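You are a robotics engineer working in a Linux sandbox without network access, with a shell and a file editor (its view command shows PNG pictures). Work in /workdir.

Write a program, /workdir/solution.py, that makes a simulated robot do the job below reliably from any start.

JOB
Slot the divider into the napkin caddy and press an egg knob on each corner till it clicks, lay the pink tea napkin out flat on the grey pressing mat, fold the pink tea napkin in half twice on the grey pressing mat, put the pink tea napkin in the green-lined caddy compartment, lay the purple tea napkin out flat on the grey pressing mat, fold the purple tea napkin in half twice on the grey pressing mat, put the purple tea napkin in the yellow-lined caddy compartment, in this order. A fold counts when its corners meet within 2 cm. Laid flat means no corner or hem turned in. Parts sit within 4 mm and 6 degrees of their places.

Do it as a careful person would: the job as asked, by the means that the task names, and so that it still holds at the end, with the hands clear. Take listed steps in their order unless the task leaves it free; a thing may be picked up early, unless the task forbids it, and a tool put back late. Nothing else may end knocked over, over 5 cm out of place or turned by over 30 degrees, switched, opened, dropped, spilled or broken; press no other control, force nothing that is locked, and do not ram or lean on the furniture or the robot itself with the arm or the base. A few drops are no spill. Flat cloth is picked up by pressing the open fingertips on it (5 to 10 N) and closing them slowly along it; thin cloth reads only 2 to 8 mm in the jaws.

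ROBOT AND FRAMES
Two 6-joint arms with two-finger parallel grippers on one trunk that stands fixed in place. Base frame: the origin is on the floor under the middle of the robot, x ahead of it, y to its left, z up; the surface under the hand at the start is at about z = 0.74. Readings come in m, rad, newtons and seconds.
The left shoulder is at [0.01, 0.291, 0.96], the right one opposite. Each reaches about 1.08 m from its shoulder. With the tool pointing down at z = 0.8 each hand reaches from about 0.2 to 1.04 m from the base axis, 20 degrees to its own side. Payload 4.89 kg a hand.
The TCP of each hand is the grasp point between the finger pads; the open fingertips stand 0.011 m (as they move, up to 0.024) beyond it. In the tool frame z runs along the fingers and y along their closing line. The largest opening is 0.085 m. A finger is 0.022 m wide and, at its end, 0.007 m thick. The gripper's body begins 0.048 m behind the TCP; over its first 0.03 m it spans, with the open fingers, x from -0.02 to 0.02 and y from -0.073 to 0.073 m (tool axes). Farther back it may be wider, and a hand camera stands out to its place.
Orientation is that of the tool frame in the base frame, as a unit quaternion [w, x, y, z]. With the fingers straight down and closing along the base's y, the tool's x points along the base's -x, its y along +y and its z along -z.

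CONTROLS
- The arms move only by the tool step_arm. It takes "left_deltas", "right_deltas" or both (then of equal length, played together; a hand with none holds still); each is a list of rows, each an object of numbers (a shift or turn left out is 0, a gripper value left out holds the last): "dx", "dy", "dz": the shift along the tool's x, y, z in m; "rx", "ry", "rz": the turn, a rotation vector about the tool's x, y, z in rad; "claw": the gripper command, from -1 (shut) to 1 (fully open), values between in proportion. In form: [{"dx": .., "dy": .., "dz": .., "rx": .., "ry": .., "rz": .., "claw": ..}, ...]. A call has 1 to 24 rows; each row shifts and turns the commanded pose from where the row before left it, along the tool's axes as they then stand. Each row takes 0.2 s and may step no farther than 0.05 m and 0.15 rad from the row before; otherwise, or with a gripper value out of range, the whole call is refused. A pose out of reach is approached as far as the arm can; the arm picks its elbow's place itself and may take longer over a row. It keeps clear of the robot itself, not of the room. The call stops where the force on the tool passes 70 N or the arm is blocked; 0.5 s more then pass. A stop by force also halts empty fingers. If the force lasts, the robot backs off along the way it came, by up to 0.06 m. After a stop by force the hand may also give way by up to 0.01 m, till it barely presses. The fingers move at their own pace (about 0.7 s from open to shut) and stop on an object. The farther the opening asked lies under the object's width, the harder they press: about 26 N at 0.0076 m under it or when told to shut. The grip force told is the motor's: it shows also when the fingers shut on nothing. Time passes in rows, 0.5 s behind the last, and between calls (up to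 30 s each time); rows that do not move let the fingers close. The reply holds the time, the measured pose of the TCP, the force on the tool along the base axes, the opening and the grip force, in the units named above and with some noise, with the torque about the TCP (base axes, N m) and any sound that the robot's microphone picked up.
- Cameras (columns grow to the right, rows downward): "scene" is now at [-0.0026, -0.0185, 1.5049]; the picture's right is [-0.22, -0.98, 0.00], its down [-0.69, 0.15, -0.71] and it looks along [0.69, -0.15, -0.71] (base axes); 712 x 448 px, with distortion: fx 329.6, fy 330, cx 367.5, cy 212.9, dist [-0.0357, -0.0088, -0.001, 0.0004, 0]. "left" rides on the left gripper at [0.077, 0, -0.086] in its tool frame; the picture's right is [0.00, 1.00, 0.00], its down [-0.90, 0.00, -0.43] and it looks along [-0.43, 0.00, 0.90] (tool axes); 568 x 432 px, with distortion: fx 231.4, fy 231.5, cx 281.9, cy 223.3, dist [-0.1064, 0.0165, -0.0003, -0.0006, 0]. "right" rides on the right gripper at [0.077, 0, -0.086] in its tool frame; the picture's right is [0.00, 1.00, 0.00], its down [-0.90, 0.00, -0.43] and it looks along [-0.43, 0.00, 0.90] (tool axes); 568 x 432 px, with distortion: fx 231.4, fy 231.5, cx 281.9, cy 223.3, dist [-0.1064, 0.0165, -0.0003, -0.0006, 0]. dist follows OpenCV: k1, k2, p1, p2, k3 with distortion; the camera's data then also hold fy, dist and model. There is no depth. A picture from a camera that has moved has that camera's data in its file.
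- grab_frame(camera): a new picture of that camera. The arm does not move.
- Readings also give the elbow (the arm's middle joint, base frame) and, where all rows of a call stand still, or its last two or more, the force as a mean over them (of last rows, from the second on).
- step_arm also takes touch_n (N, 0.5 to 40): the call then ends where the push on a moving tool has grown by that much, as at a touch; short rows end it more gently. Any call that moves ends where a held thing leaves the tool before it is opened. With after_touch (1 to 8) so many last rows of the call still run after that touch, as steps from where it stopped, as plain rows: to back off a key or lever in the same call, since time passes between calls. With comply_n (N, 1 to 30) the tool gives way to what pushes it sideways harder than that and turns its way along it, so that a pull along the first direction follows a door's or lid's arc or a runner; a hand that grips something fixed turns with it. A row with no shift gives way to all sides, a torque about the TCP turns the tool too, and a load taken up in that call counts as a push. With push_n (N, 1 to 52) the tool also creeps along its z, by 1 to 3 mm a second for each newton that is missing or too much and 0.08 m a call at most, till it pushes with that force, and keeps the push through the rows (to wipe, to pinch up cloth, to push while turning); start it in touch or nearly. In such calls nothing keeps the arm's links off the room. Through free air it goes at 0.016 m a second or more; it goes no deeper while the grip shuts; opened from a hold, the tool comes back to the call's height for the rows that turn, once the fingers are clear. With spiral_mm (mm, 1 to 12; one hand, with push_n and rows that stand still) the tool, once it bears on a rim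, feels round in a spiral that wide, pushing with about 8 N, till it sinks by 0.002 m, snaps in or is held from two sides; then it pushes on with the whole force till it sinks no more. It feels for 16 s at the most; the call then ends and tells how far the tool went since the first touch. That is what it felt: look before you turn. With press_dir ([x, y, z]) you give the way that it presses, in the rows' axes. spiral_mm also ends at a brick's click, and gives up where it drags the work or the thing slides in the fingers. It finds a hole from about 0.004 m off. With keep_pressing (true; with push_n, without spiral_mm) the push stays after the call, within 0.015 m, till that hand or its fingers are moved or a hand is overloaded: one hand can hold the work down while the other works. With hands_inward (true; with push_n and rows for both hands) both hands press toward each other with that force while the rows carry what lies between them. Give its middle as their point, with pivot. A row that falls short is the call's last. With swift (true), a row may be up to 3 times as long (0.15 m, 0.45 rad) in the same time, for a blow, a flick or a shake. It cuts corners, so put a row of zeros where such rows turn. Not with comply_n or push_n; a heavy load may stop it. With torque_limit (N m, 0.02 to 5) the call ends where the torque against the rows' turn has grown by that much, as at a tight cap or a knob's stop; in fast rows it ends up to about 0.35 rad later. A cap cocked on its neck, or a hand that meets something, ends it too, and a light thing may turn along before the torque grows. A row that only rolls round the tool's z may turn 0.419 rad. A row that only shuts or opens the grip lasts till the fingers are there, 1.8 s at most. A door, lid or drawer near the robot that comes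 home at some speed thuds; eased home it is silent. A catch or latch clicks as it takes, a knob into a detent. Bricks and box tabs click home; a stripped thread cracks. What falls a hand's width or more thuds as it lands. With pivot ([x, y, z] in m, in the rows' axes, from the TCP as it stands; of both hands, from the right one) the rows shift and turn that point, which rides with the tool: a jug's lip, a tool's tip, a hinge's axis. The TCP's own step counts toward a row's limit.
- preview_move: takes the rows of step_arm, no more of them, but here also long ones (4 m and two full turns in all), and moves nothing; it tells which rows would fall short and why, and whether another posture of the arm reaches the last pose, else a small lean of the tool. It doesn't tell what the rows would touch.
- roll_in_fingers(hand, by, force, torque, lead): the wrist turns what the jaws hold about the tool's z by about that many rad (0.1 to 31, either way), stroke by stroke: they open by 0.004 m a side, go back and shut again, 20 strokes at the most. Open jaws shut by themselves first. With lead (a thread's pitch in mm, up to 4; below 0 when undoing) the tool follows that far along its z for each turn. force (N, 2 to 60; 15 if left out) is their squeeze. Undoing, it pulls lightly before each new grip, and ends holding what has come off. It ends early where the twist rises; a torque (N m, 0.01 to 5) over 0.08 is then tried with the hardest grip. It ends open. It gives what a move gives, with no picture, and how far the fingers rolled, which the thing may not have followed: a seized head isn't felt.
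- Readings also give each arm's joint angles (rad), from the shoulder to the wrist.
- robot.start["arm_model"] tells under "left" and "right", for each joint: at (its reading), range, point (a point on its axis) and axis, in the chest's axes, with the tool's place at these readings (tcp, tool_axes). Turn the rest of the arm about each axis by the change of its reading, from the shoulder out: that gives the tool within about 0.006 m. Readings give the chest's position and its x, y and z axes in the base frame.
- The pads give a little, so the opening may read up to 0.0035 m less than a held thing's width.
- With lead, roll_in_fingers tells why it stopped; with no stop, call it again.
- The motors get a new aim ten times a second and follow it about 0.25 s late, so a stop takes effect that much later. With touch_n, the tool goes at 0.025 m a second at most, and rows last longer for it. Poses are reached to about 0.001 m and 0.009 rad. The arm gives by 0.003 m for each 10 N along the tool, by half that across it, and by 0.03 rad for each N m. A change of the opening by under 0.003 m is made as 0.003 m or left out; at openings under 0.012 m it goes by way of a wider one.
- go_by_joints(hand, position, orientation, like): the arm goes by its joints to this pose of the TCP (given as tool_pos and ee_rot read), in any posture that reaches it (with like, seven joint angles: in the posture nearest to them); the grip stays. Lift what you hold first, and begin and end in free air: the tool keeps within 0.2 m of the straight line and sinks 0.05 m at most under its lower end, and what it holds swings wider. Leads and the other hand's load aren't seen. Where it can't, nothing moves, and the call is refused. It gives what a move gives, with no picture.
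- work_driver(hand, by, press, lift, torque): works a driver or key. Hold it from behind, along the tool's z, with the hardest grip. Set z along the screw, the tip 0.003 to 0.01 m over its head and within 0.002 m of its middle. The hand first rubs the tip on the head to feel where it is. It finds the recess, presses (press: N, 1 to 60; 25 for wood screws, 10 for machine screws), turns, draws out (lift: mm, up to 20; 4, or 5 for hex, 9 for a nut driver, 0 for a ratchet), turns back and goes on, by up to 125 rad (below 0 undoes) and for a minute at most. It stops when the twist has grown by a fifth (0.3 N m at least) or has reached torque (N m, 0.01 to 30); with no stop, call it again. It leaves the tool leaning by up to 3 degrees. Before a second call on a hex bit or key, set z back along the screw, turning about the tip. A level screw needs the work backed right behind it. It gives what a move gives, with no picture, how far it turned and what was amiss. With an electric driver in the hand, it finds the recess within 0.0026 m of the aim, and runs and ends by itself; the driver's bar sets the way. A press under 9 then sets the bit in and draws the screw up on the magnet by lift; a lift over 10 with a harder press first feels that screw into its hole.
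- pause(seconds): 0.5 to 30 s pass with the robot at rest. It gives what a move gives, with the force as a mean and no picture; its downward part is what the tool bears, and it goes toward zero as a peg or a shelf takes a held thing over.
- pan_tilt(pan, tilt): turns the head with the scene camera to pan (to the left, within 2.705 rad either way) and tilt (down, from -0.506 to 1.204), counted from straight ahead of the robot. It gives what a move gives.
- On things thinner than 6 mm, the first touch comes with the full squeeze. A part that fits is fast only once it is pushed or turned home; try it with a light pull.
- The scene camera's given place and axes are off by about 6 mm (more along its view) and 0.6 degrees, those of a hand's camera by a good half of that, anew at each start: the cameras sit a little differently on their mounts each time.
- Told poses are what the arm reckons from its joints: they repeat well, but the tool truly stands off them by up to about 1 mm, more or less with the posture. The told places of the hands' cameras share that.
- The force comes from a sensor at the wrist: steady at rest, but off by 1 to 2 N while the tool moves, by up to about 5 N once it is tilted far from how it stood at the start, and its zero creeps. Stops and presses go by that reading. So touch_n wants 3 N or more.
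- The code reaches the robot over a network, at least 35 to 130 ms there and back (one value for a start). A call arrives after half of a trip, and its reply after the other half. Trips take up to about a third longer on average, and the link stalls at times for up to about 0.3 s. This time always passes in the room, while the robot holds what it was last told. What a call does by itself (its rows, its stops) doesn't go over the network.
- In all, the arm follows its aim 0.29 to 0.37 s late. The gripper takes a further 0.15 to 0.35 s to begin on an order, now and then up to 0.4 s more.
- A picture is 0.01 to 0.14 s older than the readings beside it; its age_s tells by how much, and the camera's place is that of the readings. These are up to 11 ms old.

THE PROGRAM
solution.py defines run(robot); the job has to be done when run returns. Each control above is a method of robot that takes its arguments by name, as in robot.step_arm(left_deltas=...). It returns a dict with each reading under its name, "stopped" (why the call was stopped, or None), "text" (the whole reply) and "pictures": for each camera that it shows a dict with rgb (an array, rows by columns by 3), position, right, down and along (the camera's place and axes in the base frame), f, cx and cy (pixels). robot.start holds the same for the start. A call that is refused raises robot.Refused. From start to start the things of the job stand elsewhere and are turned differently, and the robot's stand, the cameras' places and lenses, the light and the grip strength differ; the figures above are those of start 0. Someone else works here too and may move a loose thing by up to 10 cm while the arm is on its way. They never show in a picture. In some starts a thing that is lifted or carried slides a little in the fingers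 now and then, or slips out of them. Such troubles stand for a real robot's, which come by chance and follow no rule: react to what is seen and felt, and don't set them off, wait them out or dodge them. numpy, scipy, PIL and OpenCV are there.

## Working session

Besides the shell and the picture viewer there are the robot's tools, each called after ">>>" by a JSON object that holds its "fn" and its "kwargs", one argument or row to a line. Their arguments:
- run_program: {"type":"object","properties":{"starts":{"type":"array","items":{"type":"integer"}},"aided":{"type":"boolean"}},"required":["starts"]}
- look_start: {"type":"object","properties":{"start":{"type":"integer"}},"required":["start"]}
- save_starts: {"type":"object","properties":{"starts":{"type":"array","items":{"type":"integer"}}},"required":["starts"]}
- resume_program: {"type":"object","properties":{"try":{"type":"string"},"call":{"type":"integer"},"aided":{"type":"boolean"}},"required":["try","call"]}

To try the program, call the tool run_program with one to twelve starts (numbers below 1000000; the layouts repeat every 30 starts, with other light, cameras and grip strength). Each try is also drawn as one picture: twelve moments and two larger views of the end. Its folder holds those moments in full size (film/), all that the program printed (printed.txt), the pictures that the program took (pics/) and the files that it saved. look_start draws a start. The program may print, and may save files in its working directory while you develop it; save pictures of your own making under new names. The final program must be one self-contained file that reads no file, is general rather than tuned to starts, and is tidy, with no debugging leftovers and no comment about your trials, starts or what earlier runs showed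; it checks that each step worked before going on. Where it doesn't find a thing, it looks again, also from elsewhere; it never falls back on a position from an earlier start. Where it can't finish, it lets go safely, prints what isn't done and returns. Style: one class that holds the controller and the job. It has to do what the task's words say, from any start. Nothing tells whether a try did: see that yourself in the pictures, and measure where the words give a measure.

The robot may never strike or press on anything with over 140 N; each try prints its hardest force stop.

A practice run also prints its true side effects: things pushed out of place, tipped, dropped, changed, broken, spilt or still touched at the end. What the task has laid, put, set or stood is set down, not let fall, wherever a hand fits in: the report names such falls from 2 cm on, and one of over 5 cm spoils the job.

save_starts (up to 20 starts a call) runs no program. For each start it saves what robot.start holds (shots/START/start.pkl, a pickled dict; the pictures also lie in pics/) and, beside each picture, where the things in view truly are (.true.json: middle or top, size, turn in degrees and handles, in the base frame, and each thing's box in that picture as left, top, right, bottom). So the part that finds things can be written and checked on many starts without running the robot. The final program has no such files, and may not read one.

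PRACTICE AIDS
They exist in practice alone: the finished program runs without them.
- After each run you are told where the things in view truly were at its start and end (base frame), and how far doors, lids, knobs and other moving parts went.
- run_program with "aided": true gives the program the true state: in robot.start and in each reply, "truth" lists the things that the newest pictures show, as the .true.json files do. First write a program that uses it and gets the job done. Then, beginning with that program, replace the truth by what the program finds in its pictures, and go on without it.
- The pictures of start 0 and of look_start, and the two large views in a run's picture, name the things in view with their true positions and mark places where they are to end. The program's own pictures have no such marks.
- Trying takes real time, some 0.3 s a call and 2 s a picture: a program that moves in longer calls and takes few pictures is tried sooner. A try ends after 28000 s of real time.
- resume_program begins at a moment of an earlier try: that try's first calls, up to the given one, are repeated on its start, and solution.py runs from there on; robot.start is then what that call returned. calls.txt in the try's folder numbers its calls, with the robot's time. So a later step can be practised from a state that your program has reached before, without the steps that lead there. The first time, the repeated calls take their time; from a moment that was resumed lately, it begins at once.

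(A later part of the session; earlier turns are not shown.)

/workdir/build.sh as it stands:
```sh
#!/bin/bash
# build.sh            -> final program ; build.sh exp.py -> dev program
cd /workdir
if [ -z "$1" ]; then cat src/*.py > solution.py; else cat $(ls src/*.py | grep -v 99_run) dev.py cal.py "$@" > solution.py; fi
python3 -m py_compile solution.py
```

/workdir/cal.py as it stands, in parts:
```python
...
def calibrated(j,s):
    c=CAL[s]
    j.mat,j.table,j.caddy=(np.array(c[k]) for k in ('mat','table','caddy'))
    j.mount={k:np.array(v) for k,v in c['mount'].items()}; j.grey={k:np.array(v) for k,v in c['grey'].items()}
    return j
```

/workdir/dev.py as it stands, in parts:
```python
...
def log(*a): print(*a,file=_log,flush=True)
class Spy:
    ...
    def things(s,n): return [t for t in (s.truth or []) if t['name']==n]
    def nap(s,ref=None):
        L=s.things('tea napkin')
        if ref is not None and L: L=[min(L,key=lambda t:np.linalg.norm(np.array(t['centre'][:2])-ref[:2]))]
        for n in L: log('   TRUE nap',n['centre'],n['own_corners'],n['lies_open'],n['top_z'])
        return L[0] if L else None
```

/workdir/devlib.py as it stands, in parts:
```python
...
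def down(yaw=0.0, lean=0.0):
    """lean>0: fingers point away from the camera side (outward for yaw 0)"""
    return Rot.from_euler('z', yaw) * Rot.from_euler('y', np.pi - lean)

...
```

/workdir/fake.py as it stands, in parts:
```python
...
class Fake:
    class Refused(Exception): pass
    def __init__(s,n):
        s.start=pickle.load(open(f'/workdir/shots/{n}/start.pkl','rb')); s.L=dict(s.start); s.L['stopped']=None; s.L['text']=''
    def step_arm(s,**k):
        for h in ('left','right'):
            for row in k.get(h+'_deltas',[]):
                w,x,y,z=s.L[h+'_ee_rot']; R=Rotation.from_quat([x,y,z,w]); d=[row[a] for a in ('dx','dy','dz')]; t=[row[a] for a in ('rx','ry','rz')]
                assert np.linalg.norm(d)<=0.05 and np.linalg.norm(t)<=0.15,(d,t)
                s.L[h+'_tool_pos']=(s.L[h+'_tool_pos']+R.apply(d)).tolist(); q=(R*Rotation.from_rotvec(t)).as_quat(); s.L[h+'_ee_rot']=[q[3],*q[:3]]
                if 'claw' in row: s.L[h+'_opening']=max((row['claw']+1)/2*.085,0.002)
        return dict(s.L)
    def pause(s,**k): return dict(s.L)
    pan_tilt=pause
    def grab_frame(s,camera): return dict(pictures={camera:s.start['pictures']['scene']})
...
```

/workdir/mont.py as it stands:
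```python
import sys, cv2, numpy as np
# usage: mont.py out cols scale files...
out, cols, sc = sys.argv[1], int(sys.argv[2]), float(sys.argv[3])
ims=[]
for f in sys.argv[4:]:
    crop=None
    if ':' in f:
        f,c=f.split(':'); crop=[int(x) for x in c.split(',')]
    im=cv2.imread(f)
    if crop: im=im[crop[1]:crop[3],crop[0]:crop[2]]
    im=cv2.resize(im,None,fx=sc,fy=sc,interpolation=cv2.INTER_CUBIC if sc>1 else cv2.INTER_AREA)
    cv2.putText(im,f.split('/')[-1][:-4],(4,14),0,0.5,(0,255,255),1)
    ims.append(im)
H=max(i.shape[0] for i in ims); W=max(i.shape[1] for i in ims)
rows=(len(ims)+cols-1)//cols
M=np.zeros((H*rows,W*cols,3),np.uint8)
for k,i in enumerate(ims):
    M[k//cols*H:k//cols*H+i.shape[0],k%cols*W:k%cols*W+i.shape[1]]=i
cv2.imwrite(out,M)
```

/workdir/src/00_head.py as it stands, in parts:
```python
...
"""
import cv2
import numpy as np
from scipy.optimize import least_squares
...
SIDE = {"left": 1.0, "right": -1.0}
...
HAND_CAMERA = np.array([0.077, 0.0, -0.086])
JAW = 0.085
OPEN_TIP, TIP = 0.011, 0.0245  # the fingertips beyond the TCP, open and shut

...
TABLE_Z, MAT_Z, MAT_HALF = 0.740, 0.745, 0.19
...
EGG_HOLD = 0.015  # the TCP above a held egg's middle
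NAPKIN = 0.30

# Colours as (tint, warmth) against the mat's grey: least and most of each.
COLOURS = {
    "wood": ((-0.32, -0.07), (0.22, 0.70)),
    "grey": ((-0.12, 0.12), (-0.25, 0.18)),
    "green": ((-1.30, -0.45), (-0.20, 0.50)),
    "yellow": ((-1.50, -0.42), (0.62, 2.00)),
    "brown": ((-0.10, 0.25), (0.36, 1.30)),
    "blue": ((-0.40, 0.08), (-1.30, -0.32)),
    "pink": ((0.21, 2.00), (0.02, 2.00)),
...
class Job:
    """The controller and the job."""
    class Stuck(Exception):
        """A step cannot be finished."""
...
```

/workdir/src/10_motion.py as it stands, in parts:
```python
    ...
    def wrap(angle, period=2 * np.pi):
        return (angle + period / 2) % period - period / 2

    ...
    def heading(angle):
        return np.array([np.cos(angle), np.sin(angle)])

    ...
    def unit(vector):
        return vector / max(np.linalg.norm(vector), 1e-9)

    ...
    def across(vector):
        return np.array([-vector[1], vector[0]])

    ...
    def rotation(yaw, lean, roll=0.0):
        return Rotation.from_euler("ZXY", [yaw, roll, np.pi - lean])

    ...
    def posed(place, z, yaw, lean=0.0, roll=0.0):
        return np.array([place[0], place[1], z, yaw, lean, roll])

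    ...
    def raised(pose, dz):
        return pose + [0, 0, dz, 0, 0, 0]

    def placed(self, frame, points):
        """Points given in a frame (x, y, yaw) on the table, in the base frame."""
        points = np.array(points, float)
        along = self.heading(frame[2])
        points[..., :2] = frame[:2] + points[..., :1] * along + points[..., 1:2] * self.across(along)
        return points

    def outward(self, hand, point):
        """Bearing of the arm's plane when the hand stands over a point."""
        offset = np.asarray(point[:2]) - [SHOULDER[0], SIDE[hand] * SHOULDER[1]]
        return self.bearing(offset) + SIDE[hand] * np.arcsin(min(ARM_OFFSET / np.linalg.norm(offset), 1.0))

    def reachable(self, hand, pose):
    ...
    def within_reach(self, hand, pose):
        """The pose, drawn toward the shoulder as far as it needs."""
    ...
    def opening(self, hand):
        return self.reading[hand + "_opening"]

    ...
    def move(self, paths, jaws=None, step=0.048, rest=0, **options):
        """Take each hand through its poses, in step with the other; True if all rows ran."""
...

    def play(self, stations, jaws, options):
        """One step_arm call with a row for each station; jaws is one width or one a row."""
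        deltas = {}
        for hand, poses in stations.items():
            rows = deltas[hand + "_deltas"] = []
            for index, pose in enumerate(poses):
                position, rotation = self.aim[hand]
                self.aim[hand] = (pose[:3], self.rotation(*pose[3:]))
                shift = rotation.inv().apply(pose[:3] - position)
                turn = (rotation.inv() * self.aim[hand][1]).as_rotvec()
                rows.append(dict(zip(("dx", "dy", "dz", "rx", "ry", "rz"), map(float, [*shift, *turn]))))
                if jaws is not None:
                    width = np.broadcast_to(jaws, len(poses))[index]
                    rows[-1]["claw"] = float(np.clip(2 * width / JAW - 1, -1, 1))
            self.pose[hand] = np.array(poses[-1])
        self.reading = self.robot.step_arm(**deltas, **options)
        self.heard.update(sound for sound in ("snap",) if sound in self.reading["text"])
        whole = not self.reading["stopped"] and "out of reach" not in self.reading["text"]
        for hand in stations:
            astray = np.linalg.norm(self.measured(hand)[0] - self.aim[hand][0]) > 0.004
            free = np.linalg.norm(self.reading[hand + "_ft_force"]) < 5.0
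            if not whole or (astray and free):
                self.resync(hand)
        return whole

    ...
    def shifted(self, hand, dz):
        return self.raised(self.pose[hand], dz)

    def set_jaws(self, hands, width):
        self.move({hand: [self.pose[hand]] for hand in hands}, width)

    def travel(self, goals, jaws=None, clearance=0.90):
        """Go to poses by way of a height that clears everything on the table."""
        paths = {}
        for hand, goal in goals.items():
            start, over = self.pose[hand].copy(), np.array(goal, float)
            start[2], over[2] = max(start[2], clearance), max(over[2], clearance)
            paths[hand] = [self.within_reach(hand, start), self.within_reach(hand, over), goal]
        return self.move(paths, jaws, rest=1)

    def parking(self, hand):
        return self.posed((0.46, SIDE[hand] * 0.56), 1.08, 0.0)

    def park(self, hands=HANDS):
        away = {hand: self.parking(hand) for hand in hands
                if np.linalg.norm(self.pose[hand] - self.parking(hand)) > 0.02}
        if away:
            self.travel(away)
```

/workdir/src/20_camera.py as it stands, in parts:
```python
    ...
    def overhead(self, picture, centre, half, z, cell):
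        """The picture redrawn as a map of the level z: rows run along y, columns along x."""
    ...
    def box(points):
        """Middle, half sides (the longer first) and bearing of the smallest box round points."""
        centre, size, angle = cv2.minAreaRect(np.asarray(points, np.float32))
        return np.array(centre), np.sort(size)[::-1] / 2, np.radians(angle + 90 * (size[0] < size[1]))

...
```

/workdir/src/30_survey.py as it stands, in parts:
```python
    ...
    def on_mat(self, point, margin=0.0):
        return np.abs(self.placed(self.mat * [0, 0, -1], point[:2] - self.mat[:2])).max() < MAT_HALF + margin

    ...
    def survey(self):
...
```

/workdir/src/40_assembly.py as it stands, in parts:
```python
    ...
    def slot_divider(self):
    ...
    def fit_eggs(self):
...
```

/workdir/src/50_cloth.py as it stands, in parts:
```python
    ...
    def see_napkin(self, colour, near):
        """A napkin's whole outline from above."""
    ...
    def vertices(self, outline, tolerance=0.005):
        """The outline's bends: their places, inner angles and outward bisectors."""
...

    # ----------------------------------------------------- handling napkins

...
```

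```bash
cd /workdir && python3 - <<'E'
import re
s=open('src/10_motion.py').read()
old=s[s.index('    def play(self'):s.index('        self.reading = self.robot.step_arm')]
new='''    def rows(self, start, poses):
        """The rows that lead a tool from a position and rotation through poses."""
        rows = []
        for pose in poses:
            (position, rotation), start = start, (pose[:3], self.rotation(*pose[3:]))
            shift = rotation.inv().apply(pose[:3] - position)
            turn = (rotation.inv() * start[1]).as_rotvec()
            rows.append(dict(zip(("dx", "dy", "dz", "rx", "ry", "rz"), map(float, [*shift, *turn]))))
        return rows

    def play(self, stations, jaws, options):
        """One step_arm call with a row for each station."""
        deltas = {}
        for hand, poses in stations.items():
            grip = {} if jaws is None else {"claw": float(np.clip(2 * jaws / JAW - 1, -1, 1))}
            deltas[hand + "_deltas"] = [dict(row, **grip) for row in self.rows(self.aim[hand], poses)]
            self.pose[hand] = np.array(poses[-1])
            self.aim[hand] = (poses[-1][:3], self.rotation(*poses[-1][3:]))
'''
s=s.replace(old,new)
old=s[s.index('    def travel(self'):s.index('    def parking')]
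new='''    def routes(self, goals, clearance):
        """Ways to poses over a height that clears everything on the table."""
        paths = {}
        for hand, goal in goals.items():
            start, over = self.pose[hand].copy(), np.array(goal, float)
            start[2], over[2] = max(start[2], clearance), max(over[2], clearance)
            paths[hand] = [self.within_reach(hand, start), self.within_reach(hand, over), goal]
        return paths

    def travel(self, goals, jaws=None, clearance=0.90):
        return self.move(self.routes(goals, clearance), jaws, rest=1)

    def passable(self, paths):
        """Whether the arms can follow these paths without falling short or meeting."""
        deltas = {}
        for hand, path in paths.items():
            path = np.vstack([self.pose[hand], path])
            halves = np.vstack([np.linspace(a, b, 3)[1:] for a, b in zip(path, path[1:])])
            deltas[hand + "_deltas"] = self.rows(self.aim[hand], halves)
        return "every row is in reach" in self.robot.preview_move(**deltas)["text"]

'''
s=s.replace(old,new)
open('src/10_motion.py','w').write(s)

s=open('src/50_cloth.py').read()
s=s[:s.index('    # ----------------------------------------------------- handling napkins')]
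s+='''    def brim(self, outline, point, normal):
        """The point, moved along a normal to the outline's outermost place across a finger's width."""
        offsets = outline - point
        near = offsets[(np.abs(offsets @ self.across(normal)) < 0.011) & (np.abs(offsets @ normal) < 0.025)]
        return point + normal * (np.percentile(near @ normal, 80) if len(near) else 0.0)

    # ----------------------------------------------------- handling napkins

    def tipped(self, place, z, yaw, lean=0.0, roll=0.0):
        """The pose with the shut fingertips at a place."""
        pose = self.posed(place, z, yaw, lean, roll)
        pose[:3] -= self.rotation(yaw, lean, roll).apply([0, 0, TIP])
        return pose

    def reaching(self, hand, place, z, yaw, lean=0.0, roll=0.0):
        """The same, tipped outward as far as reach needs."""
        way = self.heading(self.outward(hand, place) - yaw)
        for tilt in np.arange(0.0, 0.9, 0.04):
            pose = self.tipped(place, z, yaw, *([lean, roll] + tilt * way))
            if self.reachable(hand, pose):
                break
        return self.within_reach(hand, pose)

    def fingertips(self, hand):
        return self.pose[hand][:3] + self.rotation(*self.pose[hand][3:]).apply([0, 0, TIP])

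    def floor(self, place):
        return MAT_Z if self.on_mat(place) else TABLE_Z

    def near_edge(self):
        return np.sort(self.table[:, 0])[:2].mean()

    def holding(self, hands):
        return all(self.opening(hand) > 0.0005 for hand in hands)

    def bite_pose(self, grip, bite, width):
        """The pose in which the jaws, open by width, straddle a hem: the inner finger stays on one spot
        of the cloth, and the hand rolls so that the outer finger bears on the table."""
        point, normal, yaw, lean = grip
        roll = -bite.roll * np.sign(self.across(self.heading(yaw)) @ normal)
        place = point - (bite.width - bite.gap - width / 2) * normal
        return self.tipped(place, self.floor(point) + FINGER_HALF * abs(np.sin(lean)), yaw, lean, roll)

    def hovers(self, grips, bite):
        return {hand: self.raised(self.bite_pose(grip, bite, bite.width), bite.hover) for hand, grip in grips.items()}

    def can_bite(self, grips, bite):
        ends = {hand: self.bite_pose(grip, bite, 0.0) for hand, grip in grips.items()}
        if not all(self.reachable(hand, self.raised(pose, dz)) for hand, pose in ends.items() for dz in (-0.01, 0.04)):
            return False
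        paths = self.routes(self.hovers(grips, bite), 0.84)
        return self.passable({hand: path + [ends[hand]] for hand, path in paths.items()})

    def plough(self, grips, bite):
        """Press the open fingertips down across a hem and shut them along it; True if every hand got cloth."""
        if not self.travel(self.hovers(grips, bite), bite.width, 0.84):
            return False
        self.move({hand: [self.raised(self.bite_pose(grip, bite, bite.width), 0.001)]
                   for hand, grip in grips.items()}, step=0.015)
        self.move({hand: [self.pose[hand]] for hand in grips}, rest=2, push_n=bite.force)
        for width, rest in ((0.55 * bite.width, 1), (0.0, 3)):
            poses = {hand: self.bite_pose(grip, bite, width) for hand, grip in grips.items()}
            for hand in grips:
                poses[hand][2] = self.pose[hand][2]
            self.move({hand: [pose] for hand, pose in poses.items()}, width, rest=rest, push_n=bite.force)
        self.move({hand: [self.raised(self.bite_pose(grip, bite, 0.0), 0.012)] for hand, grip in grips.items()},
                  step=0.01)
        return self.holding(grips)

    def hold(self, hands):
        """The middle between the fingertips, and each hand's offset from it and attitude."""
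        middle = np.mean([self.fingertips(hand)[:2] for hand in hands], axis=0)
        return middle, {hand: (self.fingertips(hand)[:2] - middle, self.pose[hand][3:].copy()) for hand in hands}

    def carry(self, hold, track, step=0.045, rest=0):
        """Take a hold through waypoints (x, y, rise over the mat, turn); True if every hand still has cloth."""
        paths = {hand: [self.reaching(hand, self.placed(np.array([x, y, turn]), offset), MAT_Z + rise,
                                      yaw + turn, lean, roll) for x, y, rise, turn in track]
                 for hand, (offset, (yaw, lean, roll)) in hold.items()}
        return self.move(paths, step=step, rest=rest) and self.holding(hold)

    def hang_at_edge(self, middle, hold, length, y, turn):
        """Lift the cloth till it hangs free, and let it down in front of the table."""
        front = self.near_edge() - (0.05 if len(hold) > 1 and length < NAPKIN else 0.07)
        halfway = 0.65 * middle + 0.35 * np.array([front, y])
        return (self.carry(hold, [(*middle, 0.05, 0.0), (*halfway, length + 0.03, turn / 2)])
                and self.carry(hold, [(front, y, length + 0.02, turn), (front, y, DRAG_RISE, turn)], rest=1))

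    def release(self, hands, width=0.016):
        self.set_jaws(hands, width)
        self.move({hand: [self.within_reach(hand, self.shifted(hand, 0.05))] for hand in hands}, step=0.025)

'''
open('src/50_cloth.py','w').write(s)

s=open('src/00_head.py').read()
s=s.replace('import cv2\n','from collections import namedtuple\n\nimport cv2\n')
s=s.replace('''JAW = 0.085
''','''JAW, FINGER_HALF = 0.085, 0.011
''')
s=s.replace('''NAPKIN = 0.30
''','''NAPKIN = 0.30
DRAG_RISE = 0.075  # the fingertips over the mat while they drag a napkin

# Ways to take cloth at its edge: the jaws' opening, the outer finger's gap to the
# edge, the hand's roll, its push and the height from which it comes down.
Bite = namedtuple("Bite", "width gap roll force hover")
HEAP_BITE = Bite(0.040, 0.006, 0.06, 8.0, 0.08)
HEM_BITE = Bite(0.026, 0.006, 0.05, 6.0, 0.03)
DOUBLE_BITE = Bite(0.036, 0.005, 0.075, 10.0, 0.03)
''')
open('src/00_head.py','w').write(s)
E
cat > src/60_flatten.py <<'E'
    # ----------------------------------------------------------- flattening

    @staticmethod
    def spread(outline):
        """The outline's area as a share of the whole napkin's."""
        return cv2.contourArea(outline.astype(np.float32)) / NAPKIN ** 2

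    def lies_flat(self, outline):
        centre, half, bearing = self.box(outline)
        corners = self.placed(np.array([*centre, bearing]), half * [[1, 1], [1, -1], [-1, -1], [-1, 1]])
        missing = np.linalg.norm(outline[:, None] - corners, axis=2).min(axis=0)
        return self.spread(outline) > 0.94 and missing.max() < 0.018

    def hem_runs(self, outline):
        """Straight stretches of the outline that end in a right angle, as (worth, start, end, whole)."""
        points, angles, _ = self.vertices(outline)
        square = np.abs(angles - np.pi / 2) < 0.35
        trailing = points[:, 0] < points[:, 0].min() + 0.04
        runs = []
        for a in range(len(points)):
            b = (a + 1) % len(points)
            length = np.linalg.norm(points[b] - points[a])
            whole = 0.25 < length < 0.33 and (square[a] or square[b])
            if whole or (0.125 < length < 0.33 and (square & trailing)[[a, b]].any()):
                runs.append((length + 0.1 * whole + 0.03 * square[[a, b]].sum(), points[a], points[b], whole))
        return sorted(runs, key=lambda run: -run[0])

    def pair_grips(self, outline, left, right, normal, lean):
        """Grips for both hands near two points of a hem, with the cameras outboard."""
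        along = self.bearing(right - left)
        yaws = {"left": self.wrap(along + np.pi / 2) - np.pi / 2, "right": self.wrap(along + np.pi / 2) + np.pi / 2}
        return {hand: (self.brim(outline, point, normal), normal, yaws[hand], lean)
                for hand, point in (("left", left), ("right", right))}

    def hem_plans(self, outline):
        """Two-handed grips on the outline's hems, the most promising first, as (grips, turn, whole)."""
        plans = []
        for worth, start, end, whole in self.hem_runs(outline):
            along = self.unit(end - start)
            normal, inset = -self.across(along), np.clip((np.linalg.norm(end - start) - 0.09) / 2, 0.018, 0.04)
            first, second = start + inset * along, end - inset * along
            for left, right, facing, cost in ((second, first, 0.0, 0.0), (first, second, np.pi, 0.04)):
                turn = self.wrap(facing - self.bearing(normal))
                if abs(turn) < 1.85:
                    plans.append((worth - cost, left, right, normal, turn, whole))
        for _, left, right, normal, turn, whole in sorted(plans, key=lambda plan: -plan[0]):
            for lean in (0.0,) if np.linalg.norm(left - right) > 0.2 else (0.0, 0.15, 0.28):
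                grips = self.pair_grips(outline, left, right, normal, lean)
                if self.can_bite(grips, HEM_BITE):
                    yield grips, turn, whole
                    break

    def tip_plans(self, outline):
        """One-handed grips beside the outline's tips, the farthest out first."""
        points, angles, _ = self.vertices(outline, 0.008)
        reach = np.linalg.norm(points - outline.mean(axis=0), axis=1)
        for index in np.argsort(0.03 * angles - reach):
            sides = [(points[(index + way) % len(points)] - points[index], way) for way in (1, -1)]
            for side, way in sorted(sides, key=lambda side: -np.linalg.norm(side[0])):
                along = self.unit(side)
                normal = -way * self.across(along)
                point = self.brim(outline, points[index] + min(0.04, 0.6 * np.linalg.norm(side)) * along, normal)
                if point[0] < self.near_edge() + 0.025:
                    continue
                hand = "left" if point[1] > -0.05 else "right"
                yaw = self.outward(hand, point) + self.wrap(self.bearing(along) - self.outward(hand, point), np.pi)
                for lean in (0.0, 0.15, 0.3):
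                    grips = {hand: (point, normal, yaw, lean)}
                    if self.can_bite(grips, HEAP_BITE):
                        yield grips
                        break

    def lay(self, hands, turn, whole):
        """Draw the hanging cloth over the table's edge onto the mat, which irons out what trails."""
        middle, hold = self.hold(hands)
        length, y = (NAPKIN - 0.02 if whole else 0.39), self.mat[1]
        if len(hands) == 1:
            y += np.clip(SIDE[hands[0]] * 0.1 - y, -0.06, 0.06)
        x = self.mat[0] + (0.12 if whole else 0.19)
        if self.hang_at_edge(middle, hold, length, y, turn):
            self.carry(hold, [(x - 0.025, y, DRAG_RISE if not whole else 0.04, turn), (x, y, 0.01, turn)], 0.035, 1)
        self.release(hands)

    def flatten(self, colour):
        near = None
        for _ in range(8):
            outline = self.see_napkin(colour, near)
            near = self.mat[:2] if self.on_mat(outline.mean(axis=0)) else outline.mean(axis=0)
            if self.lies_flat(outline):
                return outline
            self.park()
            plan = next(self.hem_plans(outline), None) if self.on_mat(near) else None
            grips, turn, whole = plan or (next(self.tip_plans(outline)), 0.0, False)
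            draw(self, colour, outline, grips, turn, whole)
            if self.plough(grips, HEM_BITE if plan else HEAP_BITE):
                self.lay(list(grips), turn, whole)
                near = self.mat[:2]
            else:
                self.release(list(grips))
        raise self.Stuck(f"the {colour} napkin does not lie flat")

E
cat > dbg.py <<'E'
import pickle
_n=[0]
def draw(j,colour,outline,grips=None,*info):
    r=j.robot; pic=r.last; c=j.box(outline)[0]; v=j.overhead(pic,c,0.24,MAT_Z,0.0012)
    im=np.ascontiguousarray(np.clip(v['rgb'],0,255).astype(np.uint8)); px=lambda p:tuple(np.round((np.array(p[:2])-v['xy'][0,0])/v['cell']).astype(int).tolist())
    P,A,_=j.vertices(outline)
    for p in P: cv2.circle(im,px(p),2,(255,255,0),-1)
    L=r.things('tea napkin'); n=min(L,key=lambda t:np.linalg.norm(np.array(t['centre'][:2])-c)) if L else None
    if n:
        for p in n['own_corners']: cv2.circle(im,px(p),5,(0,255,0),1)
    for h,g in (grips or {}).items(): cv2.line(im,px(g[0]),px(g[0]-0.02*g[1]),(0,0,255) if h=='left' else (0,0,0),2)
    im=np.ascontiguousarray(im.transpose(1,0,2)[::-1,::-1]); _n[0]+=1
    cv2.putText(im,'%.2f/%s'%(j.spread(outline),n and n['lies_open']),(290,14),0,0.5,(255,255,255),1)
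    cv2.imwrite('d%02d.png'%_n[0],im[...,::-1]); pickle.dump(dict(outline=outline,nap=n,mat=j.mat,pic={k:v for k,v in pic.items() if k!='tool'},mount=j.mount,grey=j.grey,table=j.table),open('d%02d.pkl'%_n[0],'wb'))
    log('DRAW',_n[0],colour,'spread %.2f'%j.spread(outline),n and (n['lies_open'],n['top_z'],n['own_corners']),{h:np.round([*g[0],*g[2:]],2).tolist() for h,g in (grips or {}).items()},info)
_shoot=Job.shoot
def _s(j,c):
    p=_shoot(j,c); j.robot.last=p; return p
Job.shoot=_s
E
sed -i 's/dev.py cal.py/dev.py dbg.py cal.py/' build.sh
cat > e19.py <<'E'
def run(robot):
    r=Spy(robot); r.quiet=True; j=Job(r)
    try:
        j.survey(); j.slot_divider(); j.fit_eggs(); log('ASSEMBLED',j.reading['clock'],time.time()-r.t0); r.quiet=False
        log('CAL',repr(dict(mat=j.mat.tolist(),table=j.table.tolist(),caddy=j.caddy.tolist(),mount={k:v.tolist() for k,v in j.mount.items()},grey={k:v.tolist() for k,v in j.grey.items()})))
        o=j.flatten('pink'); draw(j,'pink',o)
    except j.Stuck as e: log('STUCK',e)
    log('END',j.reading['clock'],time.time()-r.t0)
E
cat > e20.py <<'E'
def run(robot):
    r=Spy(robot); j=calibrated(Job(r),7)
    try:
        o=j.flatten('pink'); draw(j,'pink',o)
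    except j.Stuck as e: log('STUCK',e)
    log('END',j.reading['clock'],time.time()-r.t0)
E
sed -i 's/for _ in range(8):/for _ in range(5):/' src/60_flatten.py
./build.sh e20.py; sed -i 's/    pan_tilt=pause/    pan_tilt=pause\n    def preview_move(s,**k): return dict(text="every row is in reach")/' fake.py; python3 fake.py 7; tail -5 /tmp/log.txt
```

```text
  . t=0.0/2 n17 l 0.8424 0.0040 0.7795 f+0.0+0.0+0.0 o2.0 g0  ['']
  . t=0.0/2 n1 l 0.8424 0.0040 0.7795 f+0.0+0.0+0.0 o16.0 g0  ['']
  . t=0.0/2 n2 l 0.8424 0.0040 0.8295 f+0.0+0.0+0.0 o16.0 g0  ['']
STUCK the pink napkin does not lie flat
END 0.0 1.8296566009521484
```

>>> {"fn": "resume_program", "kwargs": {
  "try": "014_start7",
  "call": 120,
  "aided": true
}}

```text
start 7: the program ran to its end; ended at 368 s after 80 calls; force stops 0; side effects: none; picture: runs/040_start7/film.png
truly, at the start (base frame, m): napkin caddy middle [0.704, -0.407, 0.76], turned 103.0 degrees; caddy divider middle [0.697, -0.124, 0.771], turned -79.0 degrees; egg knob middle [0.781, -0.016, 0.76], turned -84.0 degrees; egg knob middle [0.523, 0.014, 0.76], turned 85.0 degrees; egg knob middle [0.519, -0.042, 0.76], turned 164.0 degrees; egg knob middle [0.612, -0.158, 0.76], turned -159.0 degrees; tea napkin middle [0.534, 0.286, 0.762], its own corners [[0.551, 0.381, 0.741], [0.557, 0.276, 0.74], [0.502, 0.181, 0.741], [0.556, 0.292, 0.795]], 18% lying open; grey pressing mat top [0.653, -0.058, 0.745], turned -90.0 degrees; green-lined caddy compartment top [0.798, -0.385, 0.748], turned 103.0 degrees; tea napkin middle [0.823, 0.264, 0.755], its own corners [[0.704, 0.305, 0.751], [0.734, 0.247, 0.747], [0.946, 0.23, 0.741], [0.855, 0.38, 0.744]], 30% lying open; yellow-lined caddy compartment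 top [0.611, -0.429, 0.748], turned 103.0 degrees
truly, at the end (base frame, m): napkin caddy middle [0.705, -0.407, 0.76], turned 103.0 degrees; caddy divider middle [0.705, -0.408, 0.778], turned -77.0 degrees; egg knob middle [0.915, -0.444, 0.788], turned 43.0 degrees; egg knob middle [0.876, -0.281, 0.788], turned 142.0 degrees; tea napkin middle [0.702, -0.079, 0.748], its own corners [[0.571, -0.055, 0.759], [0.79, -0.188, 0.747], [0.854, 0.04, 0.748], [0.559, 0.028, 0.746]], 66% lying open; grey pressing mat top [0.653, -0.058, 0.745], turned -90.0 degrees; green-lined caddy compartment top [0.798, -0.385, 0.748], turned 103.0 degrees; tea napkin middle [0.823, 0.264, 0.755], its own corners [[0.704, 0.305, 0.751], [0.734, 0.247, 0.747], [0.946, 0.23, 0.741], [0.855, 0.38, 0.744]], 30% lying open
```

```bash
cd /workdir && grep -E "DRAW|STUCK|END" runs/040_start7/log.txt; python3 mont.py tmp/m.png 3 1 runs/040_start7/d0*.png; sed -n 1,40p runs/040_start7/log.txt | cut -c1-200
```

```text
DRAW 1 pink spread 0.16 (0.18, 0.8, [[0.551, 0.381, 0.741], [0.557, 0.276, 0.74], [0.502, 0.181, 0.741], [0.556, 0.292, 0.795]]) {'left': [0.57, 0.34, -1.13, 0.0]} (0.0, False)
DRAW 2 pink spread 0.29 (0.29, 0.785, [[0.835, 0.055, 0.748], [0.797, 0.016, 0.746], [0.577, -0.02, 0.746], [0.675, 0.024, 0.746]]) {'left': [0.61, -0.05, -0.52, 0.0]} (0.0, False)
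DRAW 3 pink spread 0.32 (0.32, 0.774, [[0.542, 0.011, 0.747], [0.674, -0.076, 0.76], [0.825, 0.045, 0.77], [0.677, 0.011, 0.745]]) {'left': [0.56, 0.03, 0.79, 0.0]} (0.0, False)
DRAW 4 pink spread 0.38 (0.38, 0.772, [[0.833, -0.024, 0.766], [0.591, -0.017, 0.748], [0.497, 0.12, 0.753], [0.622, 0.003, 0.747]]) {'left': [0.83, 0.03, -0.31, 0.0]} (0.0, False)
DRAW 5 pink spread 0.38 (0.38, 0.771, [[0.878, -0.025, 0.75], [0.624, 0.001, 0.748], [0.513, 0.089, 0.752], [0.649, -0.005, 0.747]]) {'left': [0.53, 0.06, -1.01, 0.0], 'right': [0.6, -0.05, 2.14, 0.0]} (-0.5648458503078615, np.False_)
STUCK the pink napkin does not lie flat
END 367.8 402.8687994480133
  . t=189.5/4 n10 l 0.6044 0.2869 1.0686 f-0.2+0.2+0.1 o85.1 g0  
  . t=192.4/7 n10 l 0.4599 0.5603 1.0798 f+0.2-0.1+0.0 o85.1 g0  
DRAW 1 pink spread 0.16 (0.18, 0.8, [[0.551, 0.381, 0.741], [0.557, 0.276, 0.74], [0.502, 0.181, 0.741], [0.556, 0.292, 0.795]]) {'left': [0.57, 0.34, -1.13, 0.0]} (0.0, False)
  . t=196.2/11 n12 l 0.5627 0.3396 0.8438 f-0.1+0.2+0.4 o40.3 g0  
  . t=198.1/15 n6 l 0.5632 0.3397 0.7655 f+0.6-0.5+1.5 o40.9 g0  
  . t=199.4/21 n3 l 0.5633 0.3396 0.7641 f+0.3-0.5+5.5 o40.9 g1 {'push_n': 8.0} 
  . t=201.1/29 n2 l 0.5548 0.3360 0.7659 f-1.8-1.0+11.1 o22.7 g2 {'push_n': 8.0} 
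  . t=202.6/39 n4 l 0.5464 0.3319 0.7669 f+1.2+1.4+7.3 o3.8 g10 {'push_n': 8.0} 
  . t=203.7/45 n2 l 0.5445 0.3316 0.7745 f+0.2-0.5-0.3 o3.5 g7  
  . t=206.3/65 n10 l 0.4725 0.2176 1.1876 f+0.1+0.3-0.3 o3.5 g7  
  . t=210.0/83 n15 l 0.3408 0.0041 0.8430 f-0.1-0.1+0.0 o3.5 g8  
  . t=214.1/105 n17 l 0.8451 0.0040 0.7792 f+0.1+0.0+1.4 o3.5 g7  
  . t=215.4/111 n1 l 0.8451 0.0039 0.7787 f+0.1-0.1+0.5 o15.7 g0  
  . t=216.5/116 n2 l 0.8450 0.0039 0.8286 f+0.2-0.1-0.2 o15.7 g0  
  . t=221.0/119 n19 l 0.4607 0.5607 1.0787 f+0.1-0.5+0.1 o15.7 g0  
  . t=225.8/123 n16 r 0.7125 -0.0352 1.0692 f+0.3-0.4+0.8 o85.1 g0  
  . t=229.9/128 n16 r 0.4591 -0.5602 1.0803 f+1.0-0.3+0.4 o85.1 g0  
DRAW 2 pink spread 0.29 (0.29, 0.785, [[0.835, 0.055, 0.748], [0.797, 0.016, 0.746], [0.577, -0.02, 0.746], [0.675, 0.024, 0.746]]) {'left': [0.61, -0.05, -0.52, 0.0]} (0.0, False)
  . t=234.7/132 n17 l 0.6183 -0.0337 0.8476 f+0.0+0.2-0.1 o40.3 g0  
  . t=236.6/135 n6 l 0.6195 -0.0334 0.7697 f-0.1-0.4+0.9 o40.3 g0  
  . t=237.9/140 n3 l 0.6192 -0.0333 0.7686 f-1.0+0.2+8.9 o41.3 g1 {'push_n': 8.0} 
  . t=239.6/145 n2 l 0.6226 -0.0271 0.7698 f-4.0-4.3+8.9 o23.1 g3 {'push_n': 8.0} 
  . t=241.7/156 n4 l 0.6302 -0.0151 0.7698 f+0.2+1.1+8.7 o2.4 g30 {'push_n': 8.0} 
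  . t=242.8/160 n2 l 0.6287 -0.0155 0.7779 f+0.3-0.3-0.1 o2.1 g30  
  . t=245.5/173 n10 l 0.5271 -0.0098 1.1851 f+0.3-0.1-0.1 o2.1 g30  
  . t=249.0/182 n14 l 0.3387 0.0012 0.8445 f-0.1-0.3-0.1 o2.1 g30  
  . t=253.1/197 n17 l 0.8424 0.0026 0.7800 f+0.2-0.6+0.5 o2.1 g30  
  . t=254.3/202 n1 l 0.8424 0.0026 0.7799 f+0.2-0.3+0.4 o16.1 g0  
  . t=255.4/205 n2 l 0.8425 0.0022 0.8303 f+0.3-0.4-0.4 o16.1 g0  
  . t=260.1/209 n19 l 0.4590 0.5602 1.0800 f+0.0-0.3+0.2 o16.1 g0  
  . t=264.0/212 n16 r 0.7126 -0.0349 1.0693 f-0.3-0.4+0.0 o85.1 g0  
  . t=268.2/216 n16 r 0.4593 -0.5601 1.0805 f+0.4-0.6-0.2 o85.1 g0  
DRAW 3 pink spread 0.32 (0.32, 0.774, [[0.542, 0.011, 0.747], [0.674, -0.076, 0.76], [0.825, 0.045, 0.77], [0.677, 0.011, 0.745]]) {'left': [0.56, 0.03, 0.79, 0.0]} (0.0, False)
  . t=272.8/220 n16 l 0.5673 0.0187 0.8497 f-0.1+0.3+0.4 o39.9 g0  
  . t=274.6/222 n6 l 0.5679 0.0193 0.7714 f+0.1-0.2+0.8 o39.9 g0  
  . t=275.9/225 n3 l 0.5682 0.0191 0.7686 f-0.9-0.1+9.9 o40.3 g1 {'push_n': 8.0} 
  . t=277.0/228 n2 l 0.5738 0.0134 0.7699 f-3.1+2.8+10.4 o22.4 g1 {'push_n': 8.0} 
  . t=279.4/236 n4 l 0.5828 0.0047 0.7705 f-0.5-1.0+9.5 o3.2 g6 {'push_n': 8.0} 
  . t=280.5/239 n2 l 0.5820 0.0052 0.7777 f+0.2-0.2+0.0 o2.4 g3  
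  . t=283.2/249 n10 l 0.4972 0.0046 1.1855 f+0.2-0.5-0.2 o2.4 g3  
```

View /workdir/tmp/m.png

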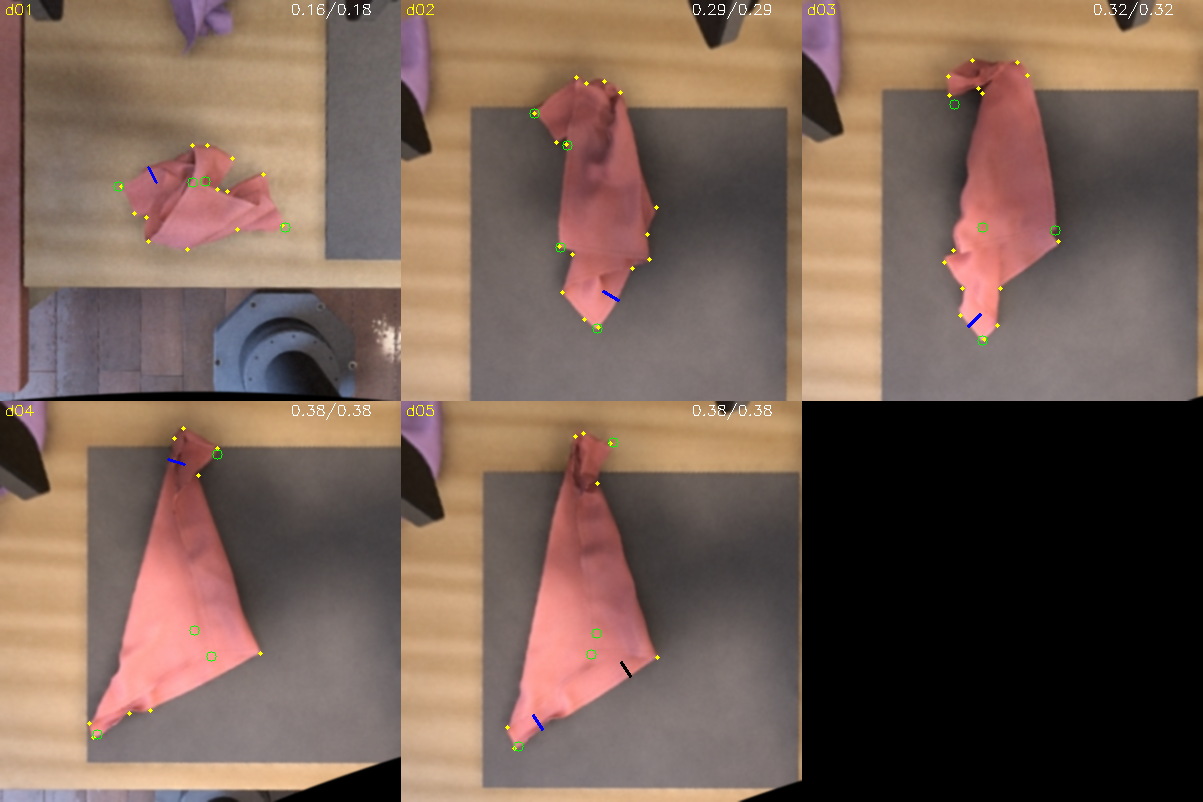

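```bash
cd /workdir && ls runs/040_start7/film | tail -4; tail -14 runs/040_start7/log.txt | cut -c1-220; python3 mont.py tmp/m.png 2 1 $(ls runs/040_start7/film/*.png | tail -2)
```

```text
08_210s.png
09_253s.png
10_317s.png
11_368s.png
DRAW 5 pink spread 0.38 (0.38, 0.771, [[0.878, -0.025, 0.75], [0.624, 0.001, 0.748], [0.513, 0.089, 0.752], [0.649, -0.005, 0.747]]) {'left': [0.53, 0.06, -1.01, 0.0], 'right': [0.6, -0.05, 2.14, 0.0]} (-0.56484585030786
  . t=348.4/352 n19 l 0.5389 0.0649 0.8002 f-0.1-0.3+0.7 o25.9 g0 r 0.6011 -0.0426 0.8001 f-0.6-0.1+0.7 o26.2 g0  
  . t=349.5/354 n2 l 0.5393 0.0651 0.7719 f+0.1-0.4+0.5 o25.9 g0 r 0.6007 -0.0430 0.7711 f+0.2-0.5+0.8 o26.2 g0  
  . t=350.8/356 n3 l 0.5395 0.0649 0.7697 f-1.6+1.5+10.1 o25.9 g1 r 0.6009 -0.0428 0.7699 f-0.7-0.9+7.4 o26.2 g1 {'push_n': 6.0} 
  . t=352.5/361 n2 l 0.5438 0.0681 0.7701 f-0.6-1.4+5.9 o14.0 g0 r 0.6057 -0.0397 0.7705 f-1.8-1.0+7.6 o12.9 g3 {'push_n': 6.0} 
  . t=354.1/365 n4 l 0.5494 0.0719 0.7703 f-3.2-0.4+7.6 o2.1 g6 r 0.6124 -0.0350 0.7706 f-0.9-0.6+4.6 o1.8 g30 {'push_n': 6.0} 
  . t=355.2/368 n2 l 0.5500 0.0727 0.7790 f-0.2-0.3-0.2 o1.8 g6 r 0.6122 -0.0359 0.7789 f+0.2-0.3+0.0 o1.8 g29  
  . t=357.9/378 n10 l 0.4818 0.0535 1.1873 f+0.0-0.1-0.2 o1.8 g6 r 0.5115 -0.0688 1.1865 f-0.6+0.0-0.3 o1.8 g28  
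  . t=361.3/386 n14 l 0.3399 0.0064 0.8437 f+0.2-0.3+0.8 o1.8 g6 r 0.3352 -0.1194 0.8426 f-0.3-0.3+0.5 o1.8 g29  
  . t=365.4/398 n17 l 0.8428 0.0057 0.7767 f-0.1-0.2+0.0 o1.8 g6 r 0.8384 -0.1189 0.7772 f+0.0-0.2+1.3 o1.8 g30  
  . t=366.7/401 n1 l 0.8428 0.0057 0.7768 f+0.1-0.3+0.0 o16.1 g0 r 0.8385 -0.1189 0.7769 f-0.3-0.4+0.9 o15.7 g0  
  . t=367.8/403 n2 l 0.8429 0.0058 0.8264 f+0.0+0.0-0.1 o15.7 g0 r 0.8385 -0.1188 0.8267 f+0.1+0.3+0.0 o15.7 g0  
STUCK the pink napkin does not lie flat
END 367.8 402.8687994480133
```

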